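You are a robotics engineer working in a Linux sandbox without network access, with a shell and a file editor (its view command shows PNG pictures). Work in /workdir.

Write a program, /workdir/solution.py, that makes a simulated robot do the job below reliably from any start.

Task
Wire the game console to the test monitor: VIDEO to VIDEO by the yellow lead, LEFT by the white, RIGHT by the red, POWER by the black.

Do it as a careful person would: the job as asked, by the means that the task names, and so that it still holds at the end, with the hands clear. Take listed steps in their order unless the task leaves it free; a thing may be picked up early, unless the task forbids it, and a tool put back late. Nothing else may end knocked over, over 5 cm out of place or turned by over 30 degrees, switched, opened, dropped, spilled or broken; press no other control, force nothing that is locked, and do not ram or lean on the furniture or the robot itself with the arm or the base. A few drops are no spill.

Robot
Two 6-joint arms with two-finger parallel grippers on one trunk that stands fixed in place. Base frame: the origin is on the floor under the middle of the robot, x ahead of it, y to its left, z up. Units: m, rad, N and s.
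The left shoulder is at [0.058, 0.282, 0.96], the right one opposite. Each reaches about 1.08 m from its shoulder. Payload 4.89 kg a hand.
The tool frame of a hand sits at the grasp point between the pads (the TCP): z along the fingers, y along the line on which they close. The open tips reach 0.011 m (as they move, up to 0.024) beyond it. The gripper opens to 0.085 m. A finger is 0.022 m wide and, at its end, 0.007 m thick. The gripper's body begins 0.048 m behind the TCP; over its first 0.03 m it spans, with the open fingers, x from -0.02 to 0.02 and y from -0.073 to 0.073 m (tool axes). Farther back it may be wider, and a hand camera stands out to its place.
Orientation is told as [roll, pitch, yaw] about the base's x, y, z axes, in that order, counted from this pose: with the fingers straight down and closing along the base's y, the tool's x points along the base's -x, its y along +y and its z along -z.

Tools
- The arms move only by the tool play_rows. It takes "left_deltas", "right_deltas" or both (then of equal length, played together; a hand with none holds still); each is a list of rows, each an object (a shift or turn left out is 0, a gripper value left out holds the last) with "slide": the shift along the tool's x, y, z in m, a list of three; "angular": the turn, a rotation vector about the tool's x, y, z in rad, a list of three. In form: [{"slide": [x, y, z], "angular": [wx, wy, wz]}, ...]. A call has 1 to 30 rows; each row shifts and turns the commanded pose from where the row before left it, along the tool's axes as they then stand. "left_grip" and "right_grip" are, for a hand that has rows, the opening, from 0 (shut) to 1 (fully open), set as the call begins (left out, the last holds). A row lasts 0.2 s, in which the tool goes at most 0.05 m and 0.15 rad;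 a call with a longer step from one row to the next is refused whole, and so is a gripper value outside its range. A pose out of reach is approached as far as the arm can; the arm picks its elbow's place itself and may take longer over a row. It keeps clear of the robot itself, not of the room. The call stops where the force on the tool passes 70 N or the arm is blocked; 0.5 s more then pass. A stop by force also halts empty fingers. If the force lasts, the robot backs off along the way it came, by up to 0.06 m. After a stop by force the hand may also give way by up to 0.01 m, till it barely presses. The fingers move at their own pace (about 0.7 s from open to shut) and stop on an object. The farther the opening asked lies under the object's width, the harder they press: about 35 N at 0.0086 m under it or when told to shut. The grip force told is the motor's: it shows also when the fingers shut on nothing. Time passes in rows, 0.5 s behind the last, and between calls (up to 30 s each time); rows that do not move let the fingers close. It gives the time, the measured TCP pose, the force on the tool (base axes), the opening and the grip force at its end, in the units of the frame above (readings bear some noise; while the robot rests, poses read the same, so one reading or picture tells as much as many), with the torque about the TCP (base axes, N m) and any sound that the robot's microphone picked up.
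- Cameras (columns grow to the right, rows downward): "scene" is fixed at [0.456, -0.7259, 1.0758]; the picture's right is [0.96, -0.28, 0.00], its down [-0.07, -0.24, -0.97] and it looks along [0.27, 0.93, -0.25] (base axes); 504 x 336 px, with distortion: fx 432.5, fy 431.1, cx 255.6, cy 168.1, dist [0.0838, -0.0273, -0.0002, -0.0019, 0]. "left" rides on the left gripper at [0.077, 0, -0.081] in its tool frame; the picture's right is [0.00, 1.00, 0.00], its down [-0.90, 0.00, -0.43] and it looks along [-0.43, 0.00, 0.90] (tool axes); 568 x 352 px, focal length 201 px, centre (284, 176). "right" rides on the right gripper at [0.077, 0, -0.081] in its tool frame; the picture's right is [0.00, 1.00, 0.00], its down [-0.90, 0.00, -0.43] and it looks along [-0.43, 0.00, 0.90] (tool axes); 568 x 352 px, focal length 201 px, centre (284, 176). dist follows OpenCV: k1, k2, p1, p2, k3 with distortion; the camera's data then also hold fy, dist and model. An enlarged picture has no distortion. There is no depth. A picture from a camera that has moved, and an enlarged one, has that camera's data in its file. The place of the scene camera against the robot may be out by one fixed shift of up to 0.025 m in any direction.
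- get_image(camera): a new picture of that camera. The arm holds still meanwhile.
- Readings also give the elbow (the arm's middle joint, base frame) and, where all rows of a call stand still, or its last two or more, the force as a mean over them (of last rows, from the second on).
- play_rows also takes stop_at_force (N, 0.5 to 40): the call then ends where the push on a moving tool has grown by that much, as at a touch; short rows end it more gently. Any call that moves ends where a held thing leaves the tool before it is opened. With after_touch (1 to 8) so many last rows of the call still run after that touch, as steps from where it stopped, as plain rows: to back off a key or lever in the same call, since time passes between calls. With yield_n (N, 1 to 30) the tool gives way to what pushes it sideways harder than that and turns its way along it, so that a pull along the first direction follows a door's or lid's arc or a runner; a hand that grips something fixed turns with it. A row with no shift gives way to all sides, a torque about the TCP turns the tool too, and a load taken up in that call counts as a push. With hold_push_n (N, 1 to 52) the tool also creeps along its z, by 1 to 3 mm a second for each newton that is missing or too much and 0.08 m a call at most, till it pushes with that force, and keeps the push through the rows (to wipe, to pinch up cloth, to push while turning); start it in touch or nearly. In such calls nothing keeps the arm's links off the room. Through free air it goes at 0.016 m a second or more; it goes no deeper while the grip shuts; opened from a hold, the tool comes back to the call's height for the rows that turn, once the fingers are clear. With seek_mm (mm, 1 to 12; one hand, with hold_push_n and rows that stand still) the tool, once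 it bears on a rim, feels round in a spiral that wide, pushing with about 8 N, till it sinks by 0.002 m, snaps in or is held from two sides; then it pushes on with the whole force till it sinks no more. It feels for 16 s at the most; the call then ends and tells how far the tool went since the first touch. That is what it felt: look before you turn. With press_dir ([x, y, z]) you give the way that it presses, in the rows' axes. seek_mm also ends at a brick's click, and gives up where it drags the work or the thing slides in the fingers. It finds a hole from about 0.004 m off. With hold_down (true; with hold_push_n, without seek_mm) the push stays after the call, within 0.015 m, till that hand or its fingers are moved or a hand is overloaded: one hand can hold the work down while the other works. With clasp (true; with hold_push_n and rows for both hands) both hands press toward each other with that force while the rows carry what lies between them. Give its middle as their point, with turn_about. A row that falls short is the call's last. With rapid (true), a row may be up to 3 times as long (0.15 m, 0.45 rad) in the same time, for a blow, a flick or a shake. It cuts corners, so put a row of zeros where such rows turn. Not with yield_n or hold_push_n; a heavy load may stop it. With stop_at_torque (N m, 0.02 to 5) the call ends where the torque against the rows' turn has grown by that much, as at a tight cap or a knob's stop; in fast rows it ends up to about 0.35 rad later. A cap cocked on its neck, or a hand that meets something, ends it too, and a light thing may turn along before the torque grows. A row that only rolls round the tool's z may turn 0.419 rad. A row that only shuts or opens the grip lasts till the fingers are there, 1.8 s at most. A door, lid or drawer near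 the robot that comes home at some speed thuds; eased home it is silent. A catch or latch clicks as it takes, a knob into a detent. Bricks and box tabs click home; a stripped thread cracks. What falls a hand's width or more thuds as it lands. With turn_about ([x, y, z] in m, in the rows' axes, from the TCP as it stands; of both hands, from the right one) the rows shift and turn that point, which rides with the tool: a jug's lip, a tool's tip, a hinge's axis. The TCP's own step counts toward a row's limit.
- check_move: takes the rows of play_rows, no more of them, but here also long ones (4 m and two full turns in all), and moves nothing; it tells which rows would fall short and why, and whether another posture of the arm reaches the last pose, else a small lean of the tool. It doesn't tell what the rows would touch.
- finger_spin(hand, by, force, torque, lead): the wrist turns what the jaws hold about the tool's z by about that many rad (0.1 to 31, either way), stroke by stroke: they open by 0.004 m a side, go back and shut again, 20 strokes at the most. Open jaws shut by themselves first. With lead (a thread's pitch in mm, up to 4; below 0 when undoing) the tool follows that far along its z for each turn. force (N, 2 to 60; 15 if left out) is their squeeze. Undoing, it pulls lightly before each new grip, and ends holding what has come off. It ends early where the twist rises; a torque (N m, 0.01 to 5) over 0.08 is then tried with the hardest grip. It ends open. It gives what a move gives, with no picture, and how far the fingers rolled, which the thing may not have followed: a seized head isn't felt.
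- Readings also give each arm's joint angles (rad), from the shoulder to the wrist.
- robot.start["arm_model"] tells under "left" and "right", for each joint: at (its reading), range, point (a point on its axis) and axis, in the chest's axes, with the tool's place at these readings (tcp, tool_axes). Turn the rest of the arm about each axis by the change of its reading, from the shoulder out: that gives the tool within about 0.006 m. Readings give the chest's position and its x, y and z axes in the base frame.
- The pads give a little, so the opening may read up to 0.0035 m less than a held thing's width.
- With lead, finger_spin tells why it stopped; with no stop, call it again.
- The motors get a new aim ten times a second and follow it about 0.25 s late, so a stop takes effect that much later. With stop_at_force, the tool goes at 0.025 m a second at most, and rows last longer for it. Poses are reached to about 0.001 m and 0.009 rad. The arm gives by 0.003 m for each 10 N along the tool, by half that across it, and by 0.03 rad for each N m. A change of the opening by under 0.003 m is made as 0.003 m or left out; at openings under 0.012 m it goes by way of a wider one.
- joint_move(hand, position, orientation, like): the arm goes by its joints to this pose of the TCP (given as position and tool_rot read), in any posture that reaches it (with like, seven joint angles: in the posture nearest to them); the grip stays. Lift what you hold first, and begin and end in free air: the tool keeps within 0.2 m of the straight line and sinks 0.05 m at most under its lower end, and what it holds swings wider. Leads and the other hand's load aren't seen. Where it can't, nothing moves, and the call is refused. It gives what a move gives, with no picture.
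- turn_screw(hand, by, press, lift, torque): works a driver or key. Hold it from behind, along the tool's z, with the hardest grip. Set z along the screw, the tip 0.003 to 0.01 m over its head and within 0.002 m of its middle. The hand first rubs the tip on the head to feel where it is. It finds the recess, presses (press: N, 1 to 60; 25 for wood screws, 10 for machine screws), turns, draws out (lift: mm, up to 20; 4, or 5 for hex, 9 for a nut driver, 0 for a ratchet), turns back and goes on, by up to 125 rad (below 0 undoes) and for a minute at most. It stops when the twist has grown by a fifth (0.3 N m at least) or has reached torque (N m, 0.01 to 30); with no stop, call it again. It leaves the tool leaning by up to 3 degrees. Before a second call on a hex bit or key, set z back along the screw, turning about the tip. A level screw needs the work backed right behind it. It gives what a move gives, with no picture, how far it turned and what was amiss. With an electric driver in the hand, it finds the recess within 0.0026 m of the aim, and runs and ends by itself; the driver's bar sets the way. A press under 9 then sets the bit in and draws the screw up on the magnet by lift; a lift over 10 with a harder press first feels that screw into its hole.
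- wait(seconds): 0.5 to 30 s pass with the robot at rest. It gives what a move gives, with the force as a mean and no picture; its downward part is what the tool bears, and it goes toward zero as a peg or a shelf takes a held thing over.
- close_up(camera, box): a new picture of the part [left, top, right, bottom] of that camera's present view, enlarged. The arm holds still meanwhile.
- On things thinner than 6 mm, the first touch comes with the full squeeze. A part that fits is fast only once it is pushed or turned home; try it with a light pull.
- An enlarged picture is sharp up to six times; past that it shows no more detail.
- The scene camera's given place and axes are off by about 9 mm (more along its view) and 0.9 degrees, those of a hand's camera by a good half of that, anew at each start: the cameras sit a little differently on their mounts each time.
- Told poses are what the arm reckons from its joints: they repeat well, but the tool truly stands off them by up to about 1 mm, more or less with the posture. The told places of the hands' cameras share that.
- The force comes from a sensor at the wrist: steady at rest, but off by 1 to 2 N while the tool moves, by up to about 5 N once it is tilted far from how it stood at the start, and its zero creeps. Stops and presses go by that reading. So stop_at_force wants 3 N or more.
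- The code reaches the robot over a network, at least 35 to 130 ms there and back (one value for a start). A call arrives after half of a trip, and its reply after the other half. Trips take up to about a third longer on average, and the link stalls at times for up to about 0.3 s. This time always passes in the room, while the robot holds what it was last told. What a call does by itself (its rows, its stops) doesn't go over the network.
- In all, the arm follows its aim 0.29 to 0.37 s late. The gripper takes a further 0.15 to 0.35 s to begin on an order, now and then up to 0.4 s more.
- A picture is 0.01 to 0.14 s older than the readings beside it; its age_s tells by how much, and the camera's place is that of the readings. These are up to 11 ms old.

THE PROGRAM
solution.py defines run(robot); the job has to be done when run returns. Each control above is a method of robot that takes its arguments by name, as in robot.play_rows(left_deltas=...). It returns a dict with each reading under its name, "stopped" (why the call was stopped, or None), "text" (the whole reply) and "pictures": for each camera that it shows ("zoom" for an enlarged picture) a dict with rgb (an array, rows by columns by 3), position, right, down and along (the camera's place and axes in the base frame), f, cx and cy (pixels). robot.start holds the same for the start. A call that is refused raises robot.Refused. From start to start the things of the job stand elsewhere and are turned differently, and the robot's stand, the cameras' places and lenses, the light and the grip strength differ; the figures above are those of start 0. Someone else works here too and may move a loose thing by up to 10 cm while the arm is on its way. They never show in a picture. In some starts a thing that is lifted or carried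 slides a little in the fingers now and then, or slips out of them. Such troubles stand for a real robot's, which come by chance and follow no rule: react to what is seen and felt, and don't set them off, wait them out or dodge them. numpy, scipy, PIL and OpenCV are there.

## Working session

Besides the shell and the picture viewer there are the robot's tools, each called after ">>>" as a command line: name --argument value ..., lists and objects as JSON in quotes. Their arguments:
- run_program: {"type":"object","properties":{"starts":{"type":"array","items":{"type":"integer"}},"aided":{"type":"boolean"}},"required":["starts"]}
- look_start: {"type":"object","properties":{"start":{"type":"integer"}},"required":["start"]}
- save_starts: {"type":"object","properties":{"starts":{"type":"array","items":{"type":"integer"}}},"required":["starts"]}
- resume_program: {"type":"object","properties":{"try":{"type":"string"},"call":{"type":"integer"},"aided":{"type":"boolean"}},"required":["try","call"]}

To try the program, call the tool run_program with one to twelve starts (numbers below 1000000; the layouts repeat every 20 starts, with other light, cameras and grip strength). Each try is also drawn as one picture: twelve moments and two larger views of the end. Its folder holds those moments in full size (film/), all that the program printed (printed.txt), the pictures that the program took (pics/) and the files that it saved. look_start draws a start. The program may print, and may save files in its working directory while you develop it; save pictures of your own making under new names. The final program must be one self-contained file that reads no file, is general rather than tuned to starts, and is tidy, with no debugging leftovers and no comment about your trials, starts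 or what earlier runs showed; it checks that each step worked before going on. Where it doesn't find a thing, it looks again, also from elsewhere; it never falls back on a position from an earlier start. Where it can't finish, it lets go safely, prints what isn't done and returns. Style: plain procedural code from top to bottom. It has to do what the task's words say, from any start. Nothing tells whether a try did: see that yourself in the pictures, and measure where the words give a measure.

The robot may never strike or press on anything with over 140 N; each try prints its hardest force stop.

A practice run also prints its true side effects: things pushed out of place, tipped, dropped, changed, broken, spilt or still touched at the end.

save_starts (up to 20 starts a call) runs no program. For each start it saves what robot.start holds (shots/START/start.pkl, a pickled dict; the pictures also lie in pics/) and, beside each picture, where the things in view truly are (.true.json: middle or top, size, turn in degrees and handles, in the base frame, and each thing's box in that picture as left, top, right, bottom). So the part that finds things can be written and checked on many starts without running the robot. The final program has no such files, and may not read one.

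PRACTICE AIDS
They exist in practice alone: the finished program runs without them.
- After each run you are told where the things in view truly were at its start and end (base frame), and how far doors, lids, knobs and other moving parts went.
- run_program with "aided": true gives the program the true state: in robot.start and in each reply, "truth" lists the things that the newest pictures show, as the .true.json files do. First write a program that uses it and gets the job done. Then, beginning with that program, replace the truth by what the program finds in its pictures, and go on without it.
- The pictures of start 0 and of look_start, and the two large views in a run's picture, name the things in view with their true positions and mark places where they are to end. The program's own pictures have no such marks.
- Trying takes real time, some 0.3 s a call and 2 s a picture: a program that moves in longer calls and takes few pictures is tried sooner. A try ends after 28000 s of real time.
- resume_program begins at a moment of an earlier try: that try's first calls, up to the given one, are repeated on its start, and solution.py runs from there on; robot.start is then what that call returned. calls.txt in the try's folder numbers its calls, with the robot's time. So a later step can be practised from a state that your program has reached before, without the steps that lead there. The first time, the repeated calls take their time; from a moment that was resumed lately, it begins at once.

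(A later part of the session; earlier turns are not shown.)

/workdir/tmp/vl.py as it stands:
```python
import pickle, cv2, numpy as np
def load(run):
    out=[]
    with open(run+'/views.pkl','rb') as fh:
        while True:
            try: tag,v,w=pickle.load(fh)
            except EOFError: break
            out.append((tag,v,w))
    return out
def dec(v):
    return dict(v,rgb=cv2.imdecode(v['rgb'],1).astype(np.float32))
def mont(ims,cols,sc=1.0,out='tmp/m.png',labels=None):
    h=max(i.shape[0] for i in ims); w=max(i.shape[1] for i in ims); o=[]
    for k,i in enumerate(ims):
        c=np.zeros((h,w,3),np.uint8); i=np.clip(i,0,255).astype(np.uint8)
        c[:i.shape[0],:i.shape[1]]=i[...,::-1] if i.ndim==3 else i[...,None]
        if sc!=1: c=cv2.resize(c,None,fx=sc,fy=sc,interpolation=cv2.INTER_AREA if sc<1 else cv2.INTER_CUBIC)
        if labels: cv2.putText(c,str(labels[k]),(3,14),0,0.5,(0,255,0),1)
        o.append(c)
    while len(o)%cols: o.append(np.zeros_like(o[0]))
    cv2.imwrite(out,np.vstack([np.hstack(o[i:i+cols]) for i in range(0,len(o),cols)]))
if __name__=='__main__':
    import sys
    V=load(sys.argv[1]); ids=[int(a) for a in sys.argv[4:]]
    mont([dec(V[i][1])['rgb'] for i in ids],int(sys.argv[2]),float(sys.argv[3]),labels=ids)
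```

>>> run_program --starts '[401,404,407,409,410,411,412,413,414,415,416,417]'

```text
start 401: the program ran to its end; ended at 555 s after 371 calls; force stops 0; side effects: none; picture: runs/020_start401/film.png
truly, at the start (base frame, m): white lead middle [0.633, 0.294, 0.743]; white plug middle [0.754, 0.273, 0.746], turned -115.0 degrees; white plug middle [0.721, 0.216, 0.746], turned -115.0 degrees; black lead middle [0.633, 0.119, 0.743]; black plug middle [0.749, 0.152, 0.746], turned -89.0 degrees; black plug middle [0.743, 0.086, 0.746], turned -89.0 degrees; red lead middle [0.583, -0.04, 0.743]; red plug middle [0.704, -0.018, 0.746], turned -95.0 degrees; red plug middle [0.693, -0.083, 0.746], turned -95.0 degrees; yellow lead middle [0.59, -0.159, 0.743]; yellow plug middle [0.71, -0.132, 0.746], turned -93.0 degrees; yellow plug middle [0.701, -0.198, 0.746], turned -93.0 degrees; blue arcade button middle [0.647, 0.544, 0.755], turned -90.0 degrees; black arcade button middle [0.71, 0.546, 0.755], turned -90.0 degrees; yellow arcade button middle [0.585, 0.544, 0.755], turned -90.0 degrees; red arcade button middle [0.647, 0.608, 0.755], turned -90.0 degrees
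truly, at the end (base frame, m): white lead middle [0.68, 0.049, 0.758]; white plug middle [0.789, 0.137, 0.774], turned -90.0 degrees; white plug middle [0.789, -0.041, 0.774], turned -91.0 degrees; black lead middle [0.687, 0.112, 0.756]; black plug middle [0.787, 0.225, 0.774], turned -89.0 degrees; black plug middle [0.786, 0.003, 0.774], turned -90.0 degrees; red lead middle [0.686, -0.017, 0.757]; red plug middle [0.789, 0.093, 0.774], turned -90.0 degrees; red plug middle [0.789, -0.129, 0.774], turned -90.0 degrees; yellow lead middle [0.695, 0.047, 0.76]; yellow plug middle [0.789, 0.181, 0.774], turned -90.0 degrees; yellow plug middle [0.788, -0.085, 0.774], turned -90.0 degrees; test monitor middle [0.865, -0.085, 0.847], turned -90.0 degrees; contact rubber middle [0.739, -0.404, 0.756], turned -90.0 degrees; blue arcade button middle [0.647, 0.544, 0.755], turned -90.0 degrees; game console middle [0.866, 0.159, 0.772], turned -90.0 degrees

start 404: the program ran to its end; ended at 578 s after 396 calls; force stops 0; side effects: none; picture: runs/020_start404/film.png
truly, at the start (base frame, m): white lead middle [0.527, 0.087, 0.743]; white plug middle [0.631, 0.149, 0.746], turned -74.0 degrees; white plug middle [0.645, 0.085, 0.746], turned -77.0 degrees; black lead middle [0.494, -0.009, 0.743]; black plug middle [0.607, 0.037, 0.746], turned -85.0 degrees; black plug middle [0.606, -0.03, 0.746], turned -84.0 degrees; red lead middle [0.488, -0.171, 0.743]; red plug middle [0.571, -0.08, 0.746], turned -58.0 degrees; red plug middle [0.601, -0.139, 0.746], turned -58.0 degrees; yellow lead middle [0.449, -0.295, 0.743]; yellow plug middle [0.538, -0.211, 0.746], turned -62.0 degrees; yellow plug middle [0.564, -0.272, 0.746], turned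 -62.0 degrees; test monitor middle [0.765, -0.185, 0.847], turned -90.0 degrees; game console middle [0.76, 0.063, 0.772], turned -89.0 degrees; blue arcade button middle [0.547, 0.444, 0.755], turned -90.0 degrees; yellow arcade button middle [0.485, 0.444, 0.755], turned -90.0 degrees
truly, at the end (base frame, m): white lead middle [0.581, -0.048, 0.758]; white plug middle [0.689, 0.042, 0.774], turned -90.0 degrees; white plug middle [0.689, -0.141, 0.774], turned -90.0 degrees; black lead middle [0.586, 0.013, 0.757]; black plug middle [0.686, 0.129, 0.774], turned -87.0 degrees; black plug middle [0.686, -0.096, 0.774], turned -92.0 degrees; red lead middle [0.587, -0.116, 0.756]; red plug middle [0.689, -0.002, 0.774], turned -90.0 degrees; red plug middle [0.689, -0.229, 0.774], turned -90.0 degrees; yellow lead middle [0.596, -0.051, 0.761]; yellow plug middle [0.689, 0.086, 0.774], turned -90.0 degrees; yellow plug middle [0.689, -0.185, 0.774], turned -90.0 degrees; test monitor middle [0.765, -0.185, 0.847], turned -90.0 degrees; blue arcade button middle [0.547, 0.444, 0.755], turned -90.0 degrees; black arcade button middle [0.61, 0.446, 0.755], turned -90.0 degrees; yellow arcade button middle [0.485, 0.444, 0.755], turned -90.0 degrees

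start 407: the program ran to its end; ended at 522 s after 348 calls; force stops 0; side effects: none; picture: runs/020_start407/film.png
truly, at the start (base frame, m): white lead middle [0.549, 0.295, 0.743]; white plug middle [0.672, 0.302, 0.746], turned -102.0 degrees; white plug middle [0.652, 0.239, 0.746], turned -102.0 degrees; black lead middle [0.568, 0.057, 0.743]; black plug middle [0.648, 0.148, 0.746], turned -58.0 degrees; black plug middle [0.678, 0.09, 0.746], turned -57.0 degrees; red lead middle [0.528, 0.034, 0.744]; red plug middle [0.645, -0.021, 0.746], turned -126.0 degrees; red plug middle [0.594, -0.049, 0.746], turned -120.0 degrees; yellow lead middle [0.503, -0.15, 0.743]; yellow plug middle [0.613, -0.096, 0.746], turned -79.0 degrees; yellow plug middle [0.619, -0.162, 0.746], turned -79.0 degrees; yellow arcade button middle [0.535, 0.544, 0.755], turned -90.0 degrees; test monitor middle [0.815, -0.085, 0.847], turned -90.0 degrees; blue arcade button middle [0.597, 0.544, 0.755], turned -90.0 degrees; black arcade button middle [0.66, 0.546, 0.755], turned -90.0 degrees
truly, at the end (base frame, m): white lead middle [0.633, 0.057, 0.757]; white plug middle [0.739, 0.154, 0.774], turned -90.0 degrees; white plug middle [0.739, -0.041, 0.774], turned -90.0 degrees; black lead middle [0.64, 0.121, 0.756]; black plug middle [0.737, 0.241, 0.774], turned -90.0 degrees; black plug middle [0.736, 0.003, 0.774], turned -90.0 degrees; red lead middle [0.639, -0.009, 0.757]; red plug middle [0.739, 0.11, 0.774], turned -90.0 degrees; red plug middle [0.739, -0.129, 0.774], turned -90.0 degrees; yellow lead middle [0.649, 0.055, 0.763]; yellow plug middle [0.739, 0.198, 0.774], turned -90.0 degrees; yellow plug middle [0.739, -0.085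, 0.774], turned -90.0 degrees; test monitor middle [0.815, -0.085, 0.847], turned -90.0 degrees; contact rubber middle [0.689, -0.404, 0.756], turned -90.0 degrees; blue arcade button middle [0.597, 0.544, 0.755], turned -90.0 degrees; game console middle [0.816, 0.176, 0.772], turned -90.0 degrees

start 409: the program ran to its end; ended at 595 s after 400 calls; force stops 0; side effects: none; picture: runs/020_start409/film.png
truly, at the start (base frame, m): white lead middle [0.532, 0.277, 0.743]; white plug middle [0.645, 0.231, 0.746], turned -127.0 degrees; white plug middle [0.601, 0.182, 0.746], turned -127.0 degrees; black lead middle [0.572, 0.11, 0.743]; black plug middle [0.692, 0.103, 0.746], turned -109.0 degrees; black plug middle [0.665, 0.042, 0.746], turned -109.0 degrees; red lead middle [0.51, -0.041, 0.743]; red plug middle [0.629, -0.011, 0.746], turned -91.0 degrees; red plug middle [0.621, -0.077, 0.746], turned -91.0 degrees; yellow lead middle [0.585, -0.16, 0.743]; yellow plug middle [0.706, -0.14, 0.746], turned -96.0 degrees; yellow plug middle [0.693, -0.205, 0.746], turned -96.0 degrees; black arcade button middle [0.66, 0.546, 0.755], turned -90.0 degrees; blue arcade button middle [0.597, 0.544, 0.755], turned -90.0 degrees; steel thumb nut middle [0.719, 0.566, 0.746], turned -90.0 degrees; game console middle [0.815, 0.165, 0.772], turned -90.0 degrees
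truly, at the end (base frame, m): white lead middle [0.631, 0.051, 0.757]; white plug middle [0.739, 0.143, 0.774], turned -90.0 degrees; white plug middle [0.739, -0.041, 0.774], turned -90.0 degrees; black lead middle [0.638, 0.116, 0.756]; black plug middle [0.737, 0.231, 0.774], turned -90.0 degrees; black plug middle [0.736, 0.003, 0.774], turned -90.0 degrees; red lead middle [0.637, -0.015, 0.757]; red plug middle [0.739, 0.099, 0.774], turned -90.0 degrees; red plug middle [0.739, -0.129, 0.774], turned -90.0 degrees; yellow lead middle [0.646, 0.05, 0.763]; yellow plug middle [0.739, 0.187, 0.774], turned -90.0 degrees; yellow plug middle [0.738, -0.085, 0.774], turned -90.0 degrees; test monitor middle [0.815, -0.085, 0.847], turned -90.0 degrees; contact rubber middle [0.689, -0.404, 0.756], turned -90.0 degrees; game console middle [0.816, 0.165, 0.772], turned -90.0 degrees; blue arcade button middle [0.597, 0.544, 0.755], turned -90.0 degrees

start 410: the program ran to its end; ended at 618 s after 408 calls; force stops 0; side effects: none; picture: runs/020_start410/film.png
truly, at the start (base frame, m): white lead middle [0.533, 0.216, 0.743]; white plug middle [0.647, 0.261, 0.746], turned -84.0 degrees; white plug middle [0.648, 0.195, 0.746], turned -84.0 degrees; black lead middle [0.541, 0.086, 0.743]; black plug middle [0.658, 0.116, 0.746], turned -91.0 degrees; black plug middle [0.65, 0.05, 0.746], turned -91.0 degrees; red lead middle [0.526, -0.014, 0.743]; red plug middle [0.648, -0.003, 0.746], turned -100.0 degrees; red plug middle [0.631, -0.067, 0.746], turned -100.0 degrees; yellow lead middle [0.589, -0.254, 0.743]; yellow plug middle [0.687, -0.18, 0.746], turned -68.0 degrees; yellow plug middle [0.706, -0.244, 0.746], turned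 -68.0 degrees; test monitor middle [0.803, -0.094, 0.847], turned -91.0 degrees; game console middle [0.796, 0.156, 0.772], turned -90.0 degrees; contact rubber middle [0.689, -0.404, 0.756], turned -90.0 degrees; blue arcade button middle [0.597, 0.544, 0.755], turned -90.0 degrees
truly, at the end (base frame, m): white lead middle [0.626, 0.047, 0.758]; white plug middle [0.739, 0.134, 0.774], turned -90.0 degrees; white plug middle [0.728, -0.049, 0.774], turned -92.0 degrees; black lead middle [0.633, 0.111, 0.757]; black plug middle [0.737, 0.222, 0.774], turned -90.0 degrees; black plug middle [0.726, -0.005, 0.774], turned -91.0 degrees; red lead middle [0.631, -0.021, 0.756]; red plug middle [0.739, 0.09, 0.774], turned -90.0 degrees; red plug middle [0.726, -0.137, 0.774], turned -91.0 degrees; yellow lead middle [0.641, 0.044, 0.76]; yellow plug middle [0.739, 0.178, 0.774], turned -90.0 degrees; yellow plug middle [0.727, -0.093, 0.774], turned -91.0 degrees; test monitor middle [0.803, -0.094, 0.847], turned -91.0 degrees; contact rubber middle [0.689, -0.404, 0.756], turned -90.0 degrees; game console middle [0.816, 0.156, 0.772], turned -90.0 degrees; blue arcade button middle [0.597, 0.544, 0.755], turned -90.0 degrees

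start 411: the program ran to its end; ended at 570 s after 384 calls; force stops 0; side effects: none; picture: runs/020_start411/film.png
truly, at the start (base frame, m): white lead middle [0.662, 0.348, 0.743]; white plug middle [0.783, 0.328, 0.746], turned -114.0 degrees; white plug middle [0.751, 0.271, 0.746], turned -114.0 degrees; black lead middle [0.679, 0.141, 0.743]; black plug middle [0.8, 0.135, 0.746], turned -108.0 degrees; black plug middle [0.773, 0.074, 0.746], turned -108.0 degrees; red lead middle [0.657, -0.004, 0.744]; red plug middle [0.789, 0.031, 0.746], turned -87.0 degrees; red plug middle [0.754, -0.043, 0.746], turned -87.0 degrees; yellow lead middle [0.666, -0.093, 0.744]; yellow plug middle [0.786, -0.109, 0.746], turned -112.0 degrees; yellow plug middle [0.758, -0.169, 0.746], turned -113.0 degrees; yellow arcade button middle [0.635, 0.544, 0.755], turned -90.0 degrees; blue arcade button middle [0.697, 0.544, 0.755], turned -90.0 degrees; black arcade button middle [0.76, 0.546, 0.755], turned -90.0 degrees; blue arcade button middle [0.635, 0.608, 0.755], turned -90.0 degrees
truly, at the end (base frame, m): white lead middle [0.731, 0.051, 0.757]; white plug middle [0.839, 0.143, 0.774], turned -90.0 degrees; white plug middle [0.839, -0.041, 0.774], turned -90.0 degrees; black lead middle [0.738, 0.116, 0.756]; black plug middle [0.837, 0.231, 0.774], turned -89.0 degrees; black plug middle [0.836, 0.003, 0.774], turned -90.0 degrees; red lead middle [0.738, -0.017, 0.757]; red plug middle [0.839, 0.099, 0.774], turned -90.0 degrees; red plug middle [0.839, -0.129, 0.774], turned -90.0 degrees; yellow lead middle [0.747, 0.05, 0.763]; yellow plug middle [0.839, 0.187, 0.774], turned -90.0 degrees; yellow plug middle [0.839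, -0.085, 0.774], turned -90.0 degrees; test monitor middle [0.915, -0.085, 0.847], turned -90.0 degrees; contact rubber middle [0.789, -0.404, 0.756], turned -90.0 degrees; game console middle [0.916, 0.165, 0.772], turned -90.0 degrees; blue arcade button middle [0.697, 0.544, 0.755], turned -90.0 degrees

start 412: the program ran to its end; ended at 589 s after 389 calls; force stops 0; side effects: none; picture: runs/020_start412/film.png
truly, at the start (base frame, m): white lead middle [0.58, 0.197, 0.743]; white plug middle [0.702, 0.187, 0.746], turned -110.0 degrees; white plug middle [0.674, 0.127, 0.746], turned -110.0 degrees; black lead middle [0.525, 0.0, 0.743]; black plug middle [0.634, 0.052, 0.746], turned -80.0 degrees; black plug middle [0.64, -0.014, 0.746], turned -80.0 degrees; red lead middle [0.542, -0.116, 0.743]; red plug middle [0.665, -0.115, 0.746], turned -105.0 degrees; red plug middle [0.642, -0.177, 0.746], turned -105.0 degrees; yellow lead middle [0.464, -0.257, 0.741]; yellow plug middle [0.584, -0.235, 0.746], turned -95.0 degrees; yellow plug middle [0.573, -0.3, 0.746], turned -94.0 degrees; test monitor middle [0.815, -0.185, 0.847], turned -90.0 degrees; game console middle [0.815, 0.065, 0.772], turned -90.0 degrees; blue arcade button middle [0.597, 0.444, 0.755], turned -90.0 degrees; black arcade button middle [0.66, 0.446, 0.755], turned -90.0 degrees
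truly, at the end (base frame, m): white lead middle [0.631, -0.048, 0.758]; white plug middle [0.739, 0.043, 0.774], turned -90.0 degrees; white plug middle [0.739, -0.141, 0.774], turned -90.0 degrees; black lead middle [0.638, 0.017, 0.756]; black plug middle [0.737, 0.131, 0.774], turned -89.0 degrees; black plug middle [0.736, -0.097, 0.774], turned -91.0 degrees; red lead middle [0.637, -0.113, 0.757]; red plug middle [0.739, -0.001, 0.774], turned -90.0 degrees; red plug middle [0.739, -0.229, 0.774], turned -90.0 degrees; yellow lead middle [0.647, -0.05, 0.76]; yellow plug middle [0.739, 0.087, 0.774], turned -90.0 degrees; yellow plug middle [0.739, -0.185, 0.774], turned -90.0 degrees; test monitor middle [0.815, -0.185, 0.847], turned -90.0 degrees; contact rubber middle [0.689, -0.504, 0.756], turned -90.0 degrees; blue arcade button middle [0.597, 0.444, 0.755], turned -90.0 degrees; game console middle [0.816, 0.065, 0.772], turned -90.0 degrees

start 413: the program ran to its end; ended at 539 s after 367 calls; force stops 0; side effects: none; picture: runs/020_start413/film.png
truly, at the start (base frame, m): white lead middle [0.509, 0.068, 0.744]; white plug middle [0.623, 0.079, 0.746], turned -101.0 degrees; white plug middle [0.621, 0.018, 0.746], turned -103.0 degrees; black lead middle [0.578, 0.035, 0.743]; black plug middle [0.698, 0.005, 0.746], turned -118.0 degrees; black plug middle [0.655, -0.048, 0.746], turned -119.0 degrees; red lead middle [0.574, -0.072, 0.743]; red plug middle [0.693, -0.1, 0.746], turned -118.0 degrees; red plug middle [0.657, -0.155, 0.746], turned -118.0 degrees; yellow lead middle [0.529, -0.324, 0.743]; yellow plug middle [0.63, -0.254, 0.746], turned -71.0 degrees; yellow plug middle [0.646, -0.318, 0.746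], turned -71.0 degrees; test monitor middle [0.805, -0.193, 0.847], turned -89.0 degrees; blue arcade button middle [0.597, 0.444, 0.755], turned -90.0 degrees; yellow arcade button middle [0.535, 0.444, 0.755], turned -90.0 degrees; black arcade button middle [0.66, 0.446, 0.755], turned -90.0 degrees
truly, at the end (base frame, m): white lead middle [0.627, -0.053, 0.757]; white plug middle [0.739, 0.044, 0.774], turned -90.0 degrees; white plug middle [0.728, -0.149, 0.774], turned -90.0 degrees; black lead middle [0.634, 0.014, 0.757]; black plug middle [0.737, 0.131, 0.774], turned -90.0 degrees; black plug middle [0.726, -0.105, 0.774], turned -90.0 degrees; red lead middle [0.635, -0.118, 0.756]; red plug middle [0.739, -0.001, 0.774], turned -90.0 degrees; red plug middle [0.729, -0.237, 0.774], turned -90.0 degrees; yellow lead middle [0.645, -0.052, 0.762]; yellow plug middle [0.739, 0.087, 0.774], turned -90.0 degrees; yellow plug middle [0.729, -0.193, 0.774], turned -90.0 degrees; test monitor middle [0.805, -0.193, 0.847], turned -89.0 degrees; contact rubber middle [0.689, -0.504, 0.756], turned -90.0 degrees; game console middle [0.816, 0.066, 0.772], turned -90.0 degrees; blue arcade button middle [0.597, 0.444, 0.755], turned -90.0 degrees

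start 414: the program ran to its end; ended at 540 s after 347 calls; force stops 0; side effects: none; picture: runs/020_start414/film.png
truly, at the start (base frame, m): white lead middle [0.609, 0.13, 0.743]; white plug middle [0.693, 0.215, 0.746], turned -66.0 degrees; white plug middle [0.732, 0.147, 0.746], turned -64.0 degrees; black lead middle [0.575, 0.1, 0.744]; black plug middle [0.696, 0.09, 0.746], turned -110.0 degrees; black plug middle [0.666, 0.031, 0.746], turned -111.0 degrees; red lead middle [0.586, -0.096, 0.743]; red plug middle [0.7, -0.051, 0.746], turned -84.0 degrees; red plug middle [0.701, -0.118, 0.746], turned -84.0 degrees; yellow lead middle [0.573, -0.253, 0.743]; yellow plug middle [0.696, -0.253, 0.746], turned -105.0 degrees; yellow plug middle [0.673, -0.315, 0.746], turned -105.0 degrees; game console middle [0.849, 0.059, 0.772], turned -90.0 degrees; blue arcade button middle [0.647, 0.444, 0.755], turned -90.0 degrees; yellow arcade button middle [0.585, 0.444, 0.755], turned -90.0 degrees; black arcade button middle [0.71, 0.446, 0.755], turned -90.0 degrees
truly, at the end (base frame, m): white lead middle [0.672, -0.047, 0.757]; white plug middle [0.789, 0.036, 0.774], turned -90.0 degrees; white plug middle [0.772, -0.14, 0.774], turned -91.0 degrees; black lead middle [0.678, 0.016, 0.757]; black plug middle [0.787, 0.124, 0.774], turned -90.0 degrees; black plug middle [0.77, -0.096, 0.774], turned -91.0 degrees; red lead middle [0.678, -0.114, 0.756]; red plug middle [0.789, -0.008, 0.774], turned -90.0 degrees; red plug middle [0.771, -0.228, 0.774], turned -91.0 degrees; yellow lead middle [0.686, -0.05, 0.762]; yellow plug middle [0.789, 0.08, 0.774], turned -90.0 degrees; yellow plug middle [0.772, -0.184,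 0.774], turned -91.0 degrees; test monitor middle [0.848, -0.185, 0.847], turned -90.0 degrees; contact rubber middle [0.739, -0.504, 0.756], turned -90.0 degrees; blue arcade button middle [0.647, 0.444, 0.755], turned -90.0 degrees; game console middle [0.866, 0.058, 0.772], turned -90.0 degrees

start 415: the program ran to its end; ended at 552 s after 363 calls; force stops 0; side effects: none; picture: runs/020_start415/film.png
truly, at the start (base frame, m): white lead middle [0.506, 0.329, 0.743]; white plug middle [0.626, 0.308, 0.746], turned -115.0 degrees; white plug middle [0.593, 0.251, 0.746], turned -115.0 degrees; black lead middle [0.487, 0.234, 0.743]; black plug middle [0.601, 0.196, 0.746], turned -124.0 degrees; black plug middle [0.558, 0.144, 0.746], turned -124.0 degrees; red lead middle [0.505, 0.035, 0.743]; red plug middle [0.626, 0.058, 0.746], turned -94.0 degrees; red plug middle [0.615, -0.007, 0.746], turned -94.0 degrees; yellow lead middle [0.477, -0.188, 0.743]; yellow plug middle [0.569, -0.107, 0.746], turned -64.0 degrees; yellow plug middle [0.592, -0.168, 0.746], turned -64.0 degrees; test monitor middle [0.765, -0.035, 0.847], turned -90.0 degrees; game console middle [0.765, 0.215, 0.772], turned -90.0 degrees; black arcade button middle [0.61, 0.596, 0.755], turned -90.0 degrees; blue arcade button middle [0.547, 0.594, 0.755], turned -90.0 degrees
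truly, at the end (base frame, m): white lead middle [0.581, 0.102, 0.758]; white plug middle [0.689, 0.193, 0.774], turned -90.0 degrees; white plug middle [0.689, 0.009, 0.774], turned -90.0 degrees; black lead middle [0.588, 0.166, 0.757]; black plug middle [0.687, 0.281, 0.774], turned -90.0 degrees; black plug middle [0.686, 0.053, 0.774], turned -90.0 degrees; red lead middle [0.588, 0.035, 0.756]; red plug middle [0.689, 0.149, 0.774], turned -90.0 degrees; red plug middle [0.689, -0.079, 0.774], turned -90.0 degrees; yellow lead middle [0.597, 0.1, 0.76]; yellow plug middle [0.689, 0.237, 0.774], turned -90.0 degrees; yellow plug middle [0.689, -0.035, 0.774], turned -90.0 degrees; test monitor middle [0.765, -0.035, 0.847], turned -90.0 degrees; contact rubber middle [0.639, -0.354, 0.756], turned -90.0 degrees; blue arcade button middle [0.547, 0.594, 0.755], turned -90.0 degrees; game console middle [0.766, 0.215, 0.772], turned -90.0 degrees

start 416: the program ran to its end; ended at 569 s after 394 calls; force stops 0; side effects: none; picture: runs/020_start416/film.png
truly, at the start (base frame, m): white lead middle [0.61, 0.157, 0.744]; white plug middle [0.698, 0.243, 0.746], turned -62.0 degrees; white plug middle [0.724, 0.183, 0.746], turned -61.0 degrees; black lead middle [0.58, 0.085, 0.743]; black plug middle [0.692, 0.127, 0.747], turned -85.0 degrees; black plug middle [0.694, 0.062, 0.746], turned -85.0 degrees; red lead middle [0.534, -0.002, 0.742]; red plug middle [0.657, -0.008, 0.746], turned -108.0 degrees; red plug middle [0.63, -0.068, 0.746], turned -109.0 degrees; yellow lead middle [0.592, -0.197, 0.743]; yellow plug middle [0.703, -0.146, 0.746], turned -81.0 degrees; yellow plug middle [0.708, -0.212, 0.746], turned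 -80.0 degrees; blue arcade button middle [0.647, 0.494, 0.755], turned -90.0 degrees; yellow arcade button middle [0.585, 0.494, 0.755], turned -90.0 degrees; black arcade button middle [0.71, 0.496, 0.755], turned -90.0 degrees; game console middle [0.865, 0.116, 0.772], turned -90.0 degrees
truly, at the end (base frame, m): white lead middle [0.681, 0.0, 0.757]; white plug middle [0.789, 0.093, 0.774], turned -90.0 degrees; white plug middle [0.789, -0.091, 0.774], turned -90.0 degrees; black lead middle [0.688, 0.067, 0.757]; black plug middle [0.787, 0.181, 0.774], turned -89.0 degrees; black plug middle [0.786, -0.047, 0.774], turned -91.0 degrees; red lead middle [0.688, -0.065, 0.756]; red plug middle [0.789, 0.049, 0.774], turned -90.0 degrees; red plug middle [0.788, -0.179, 0.774], turned -91.0 degrees; yellow lead middle [0.697, 0.0, 0.763]; yellow plug middle [0.789, 0.137, 0.774], turned -89.0 degrees; yellow plug middle [0.789, -0.135, 0.774], turned -90.0 degrees; test monitor middle [0.865, -0.135, 0.847], turned -90.0 degrees; contact rubber middle [0.739, -0.454, 0.756], turned -90.0 degrees; game console middle [0.866, 0.116, 0.772], turned -90.0 degrees; blue arcade button middle [0.647, 0.494, 0.755], turned -90.0 degrees

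start 417: the program ran to its end; ended at 609 s after 407 calls; force stops 0; side effects: none; picture: runs/020_start417/film.png
truly, at the start (base frame, m): white lead middle [0.453, 0.248, 0.743]; white plug middle [0.57, 0.284, 0.746], turned -88.0 degrees; white plug middle [0.566, 0.218, 0.746], turned -88.0 degrees; black lead middle [0.513, 0.135, 0.743]; black plug middle [0.632, 0.154, 0.746], turned -97.0 degrees; black plug middle [0.618, 0.089, 0.746], turned -96.0 degrees; red lead middle [0.469, 0.022, 0.743]; red plug middle [0.593, 0.045, 0.746], turned -93.0 degrees; red plug middle [0.576, -0.016, 0.746], turned -93.0 degrees; yellow lead middle [0.495, -0.079, 0.743]; yellow plug middle [0.617, -0.088, 0.746], turned -110.0 degrees; yellow plug middle [0.589, -0.148, 0.746], turned -110.0 degrees; test monitor middle [0.749, -0.042, 0.847], turned -88.0 degrees; blue arcade button middle [0.547, 0.594, 0.755], turned -90.0 degrees; yellow arcade button middle [0.485, 0.594, 0.755], turned -90.0 degrees; black arcade button middle [0.61, 0.596, 0.755], turned -90.0 degrees
truly, at the end (base frame, m): white lead middle [0.574, 0.099, 0.757]; white plug middle [0.689, 0.193, 0.774], turned -90.0 degrees; white plug middle [0.672, 0.0, 0.774], turned -88.0 degrees; black lead middle [0.581, 0.165, 0.756]; black plug middle [0.687, 0.281, 0.774], turned -90.0 degrees; black plug middle [0.668, 0.044, 0.774], turned -89.0 degrees; red lead middle [0.582, 0.032, 0.758]; red plug middle [0.689, 0.149, 0.774], turned -90.0 degrees; red plug middle [0.674, -0.088, 0.774], turned -89.0 degrees; yellow lead middle [0.592, 0.097, 0.763]; yellow plug middle [0.689, 0.237, 0.774], turned -90.0 degrees; yellow plug middle [0.673, -0.044, 0.774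], turned -88.0 degrees; test monitor middle [0.75, -0.042, 0.847], turned -88.0 degrees; contact rubber middle [0.639, -0.354, 0.756], turned -90.0 degrees; game console middle [0.766, 0.215, 0.772], turned -90.0 degrees; blue arcade button middle [0.547, 0.594, 0.755], turned -90.0 degrees
```

```bash
cd /workdir; cat runs/020_*/printed.txt | sort | uniq -c; ls runs/020_start401; ls runs/020_start401/pics | tail -4; head -5 runs/020_start401/calls.txt; grep -ciE "thud|pop|left the|slip" runs/020_*/calls.txt; python3 - <<'E'
import glob,cv2,sys,numpy as np
sys.path.insert(0,'tmp')
from vl import mont
ims=[];lab=[]
for r in sorted(glob.glob('runs/020_*')):
    p=sorted(glob.glob(r+'/pics/*.png'))
    a=cv2.imread(p[-2])[...,::-1]
    ims.append(a[130:]); lab.append(r[-3:])
mont(ims,2,labels=lab)
E
```

```text
calls.txt
film
film.png
pics
printed.txt
solution.py
412_zoom.json
412_zoom.png
413_zoom.json
413_zoom.png
1 2.5 s play_rows
2 2.7 s close_up
3 2.9 s close_up
4 5.2 s play_rows
5 5.4 s close_up
runs/020_start401/calls.txt:0
runs/020_start404/calls.txt:0
runs/020_start407/calls.txt:0
runs/020_start409/calls.txt:0
runs/020_start410/calls.txt:0
runs/020_start411/calls.txt:0
runs/020_start412/calls.txt:0
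runs/020_start413/calls.txt:0
runs/020_start414/calls.txt:0
runs/020_start415/calls.txt:0
runs/020_start416/calls.txt:0
runs/020_start417/calls.txt:0
```

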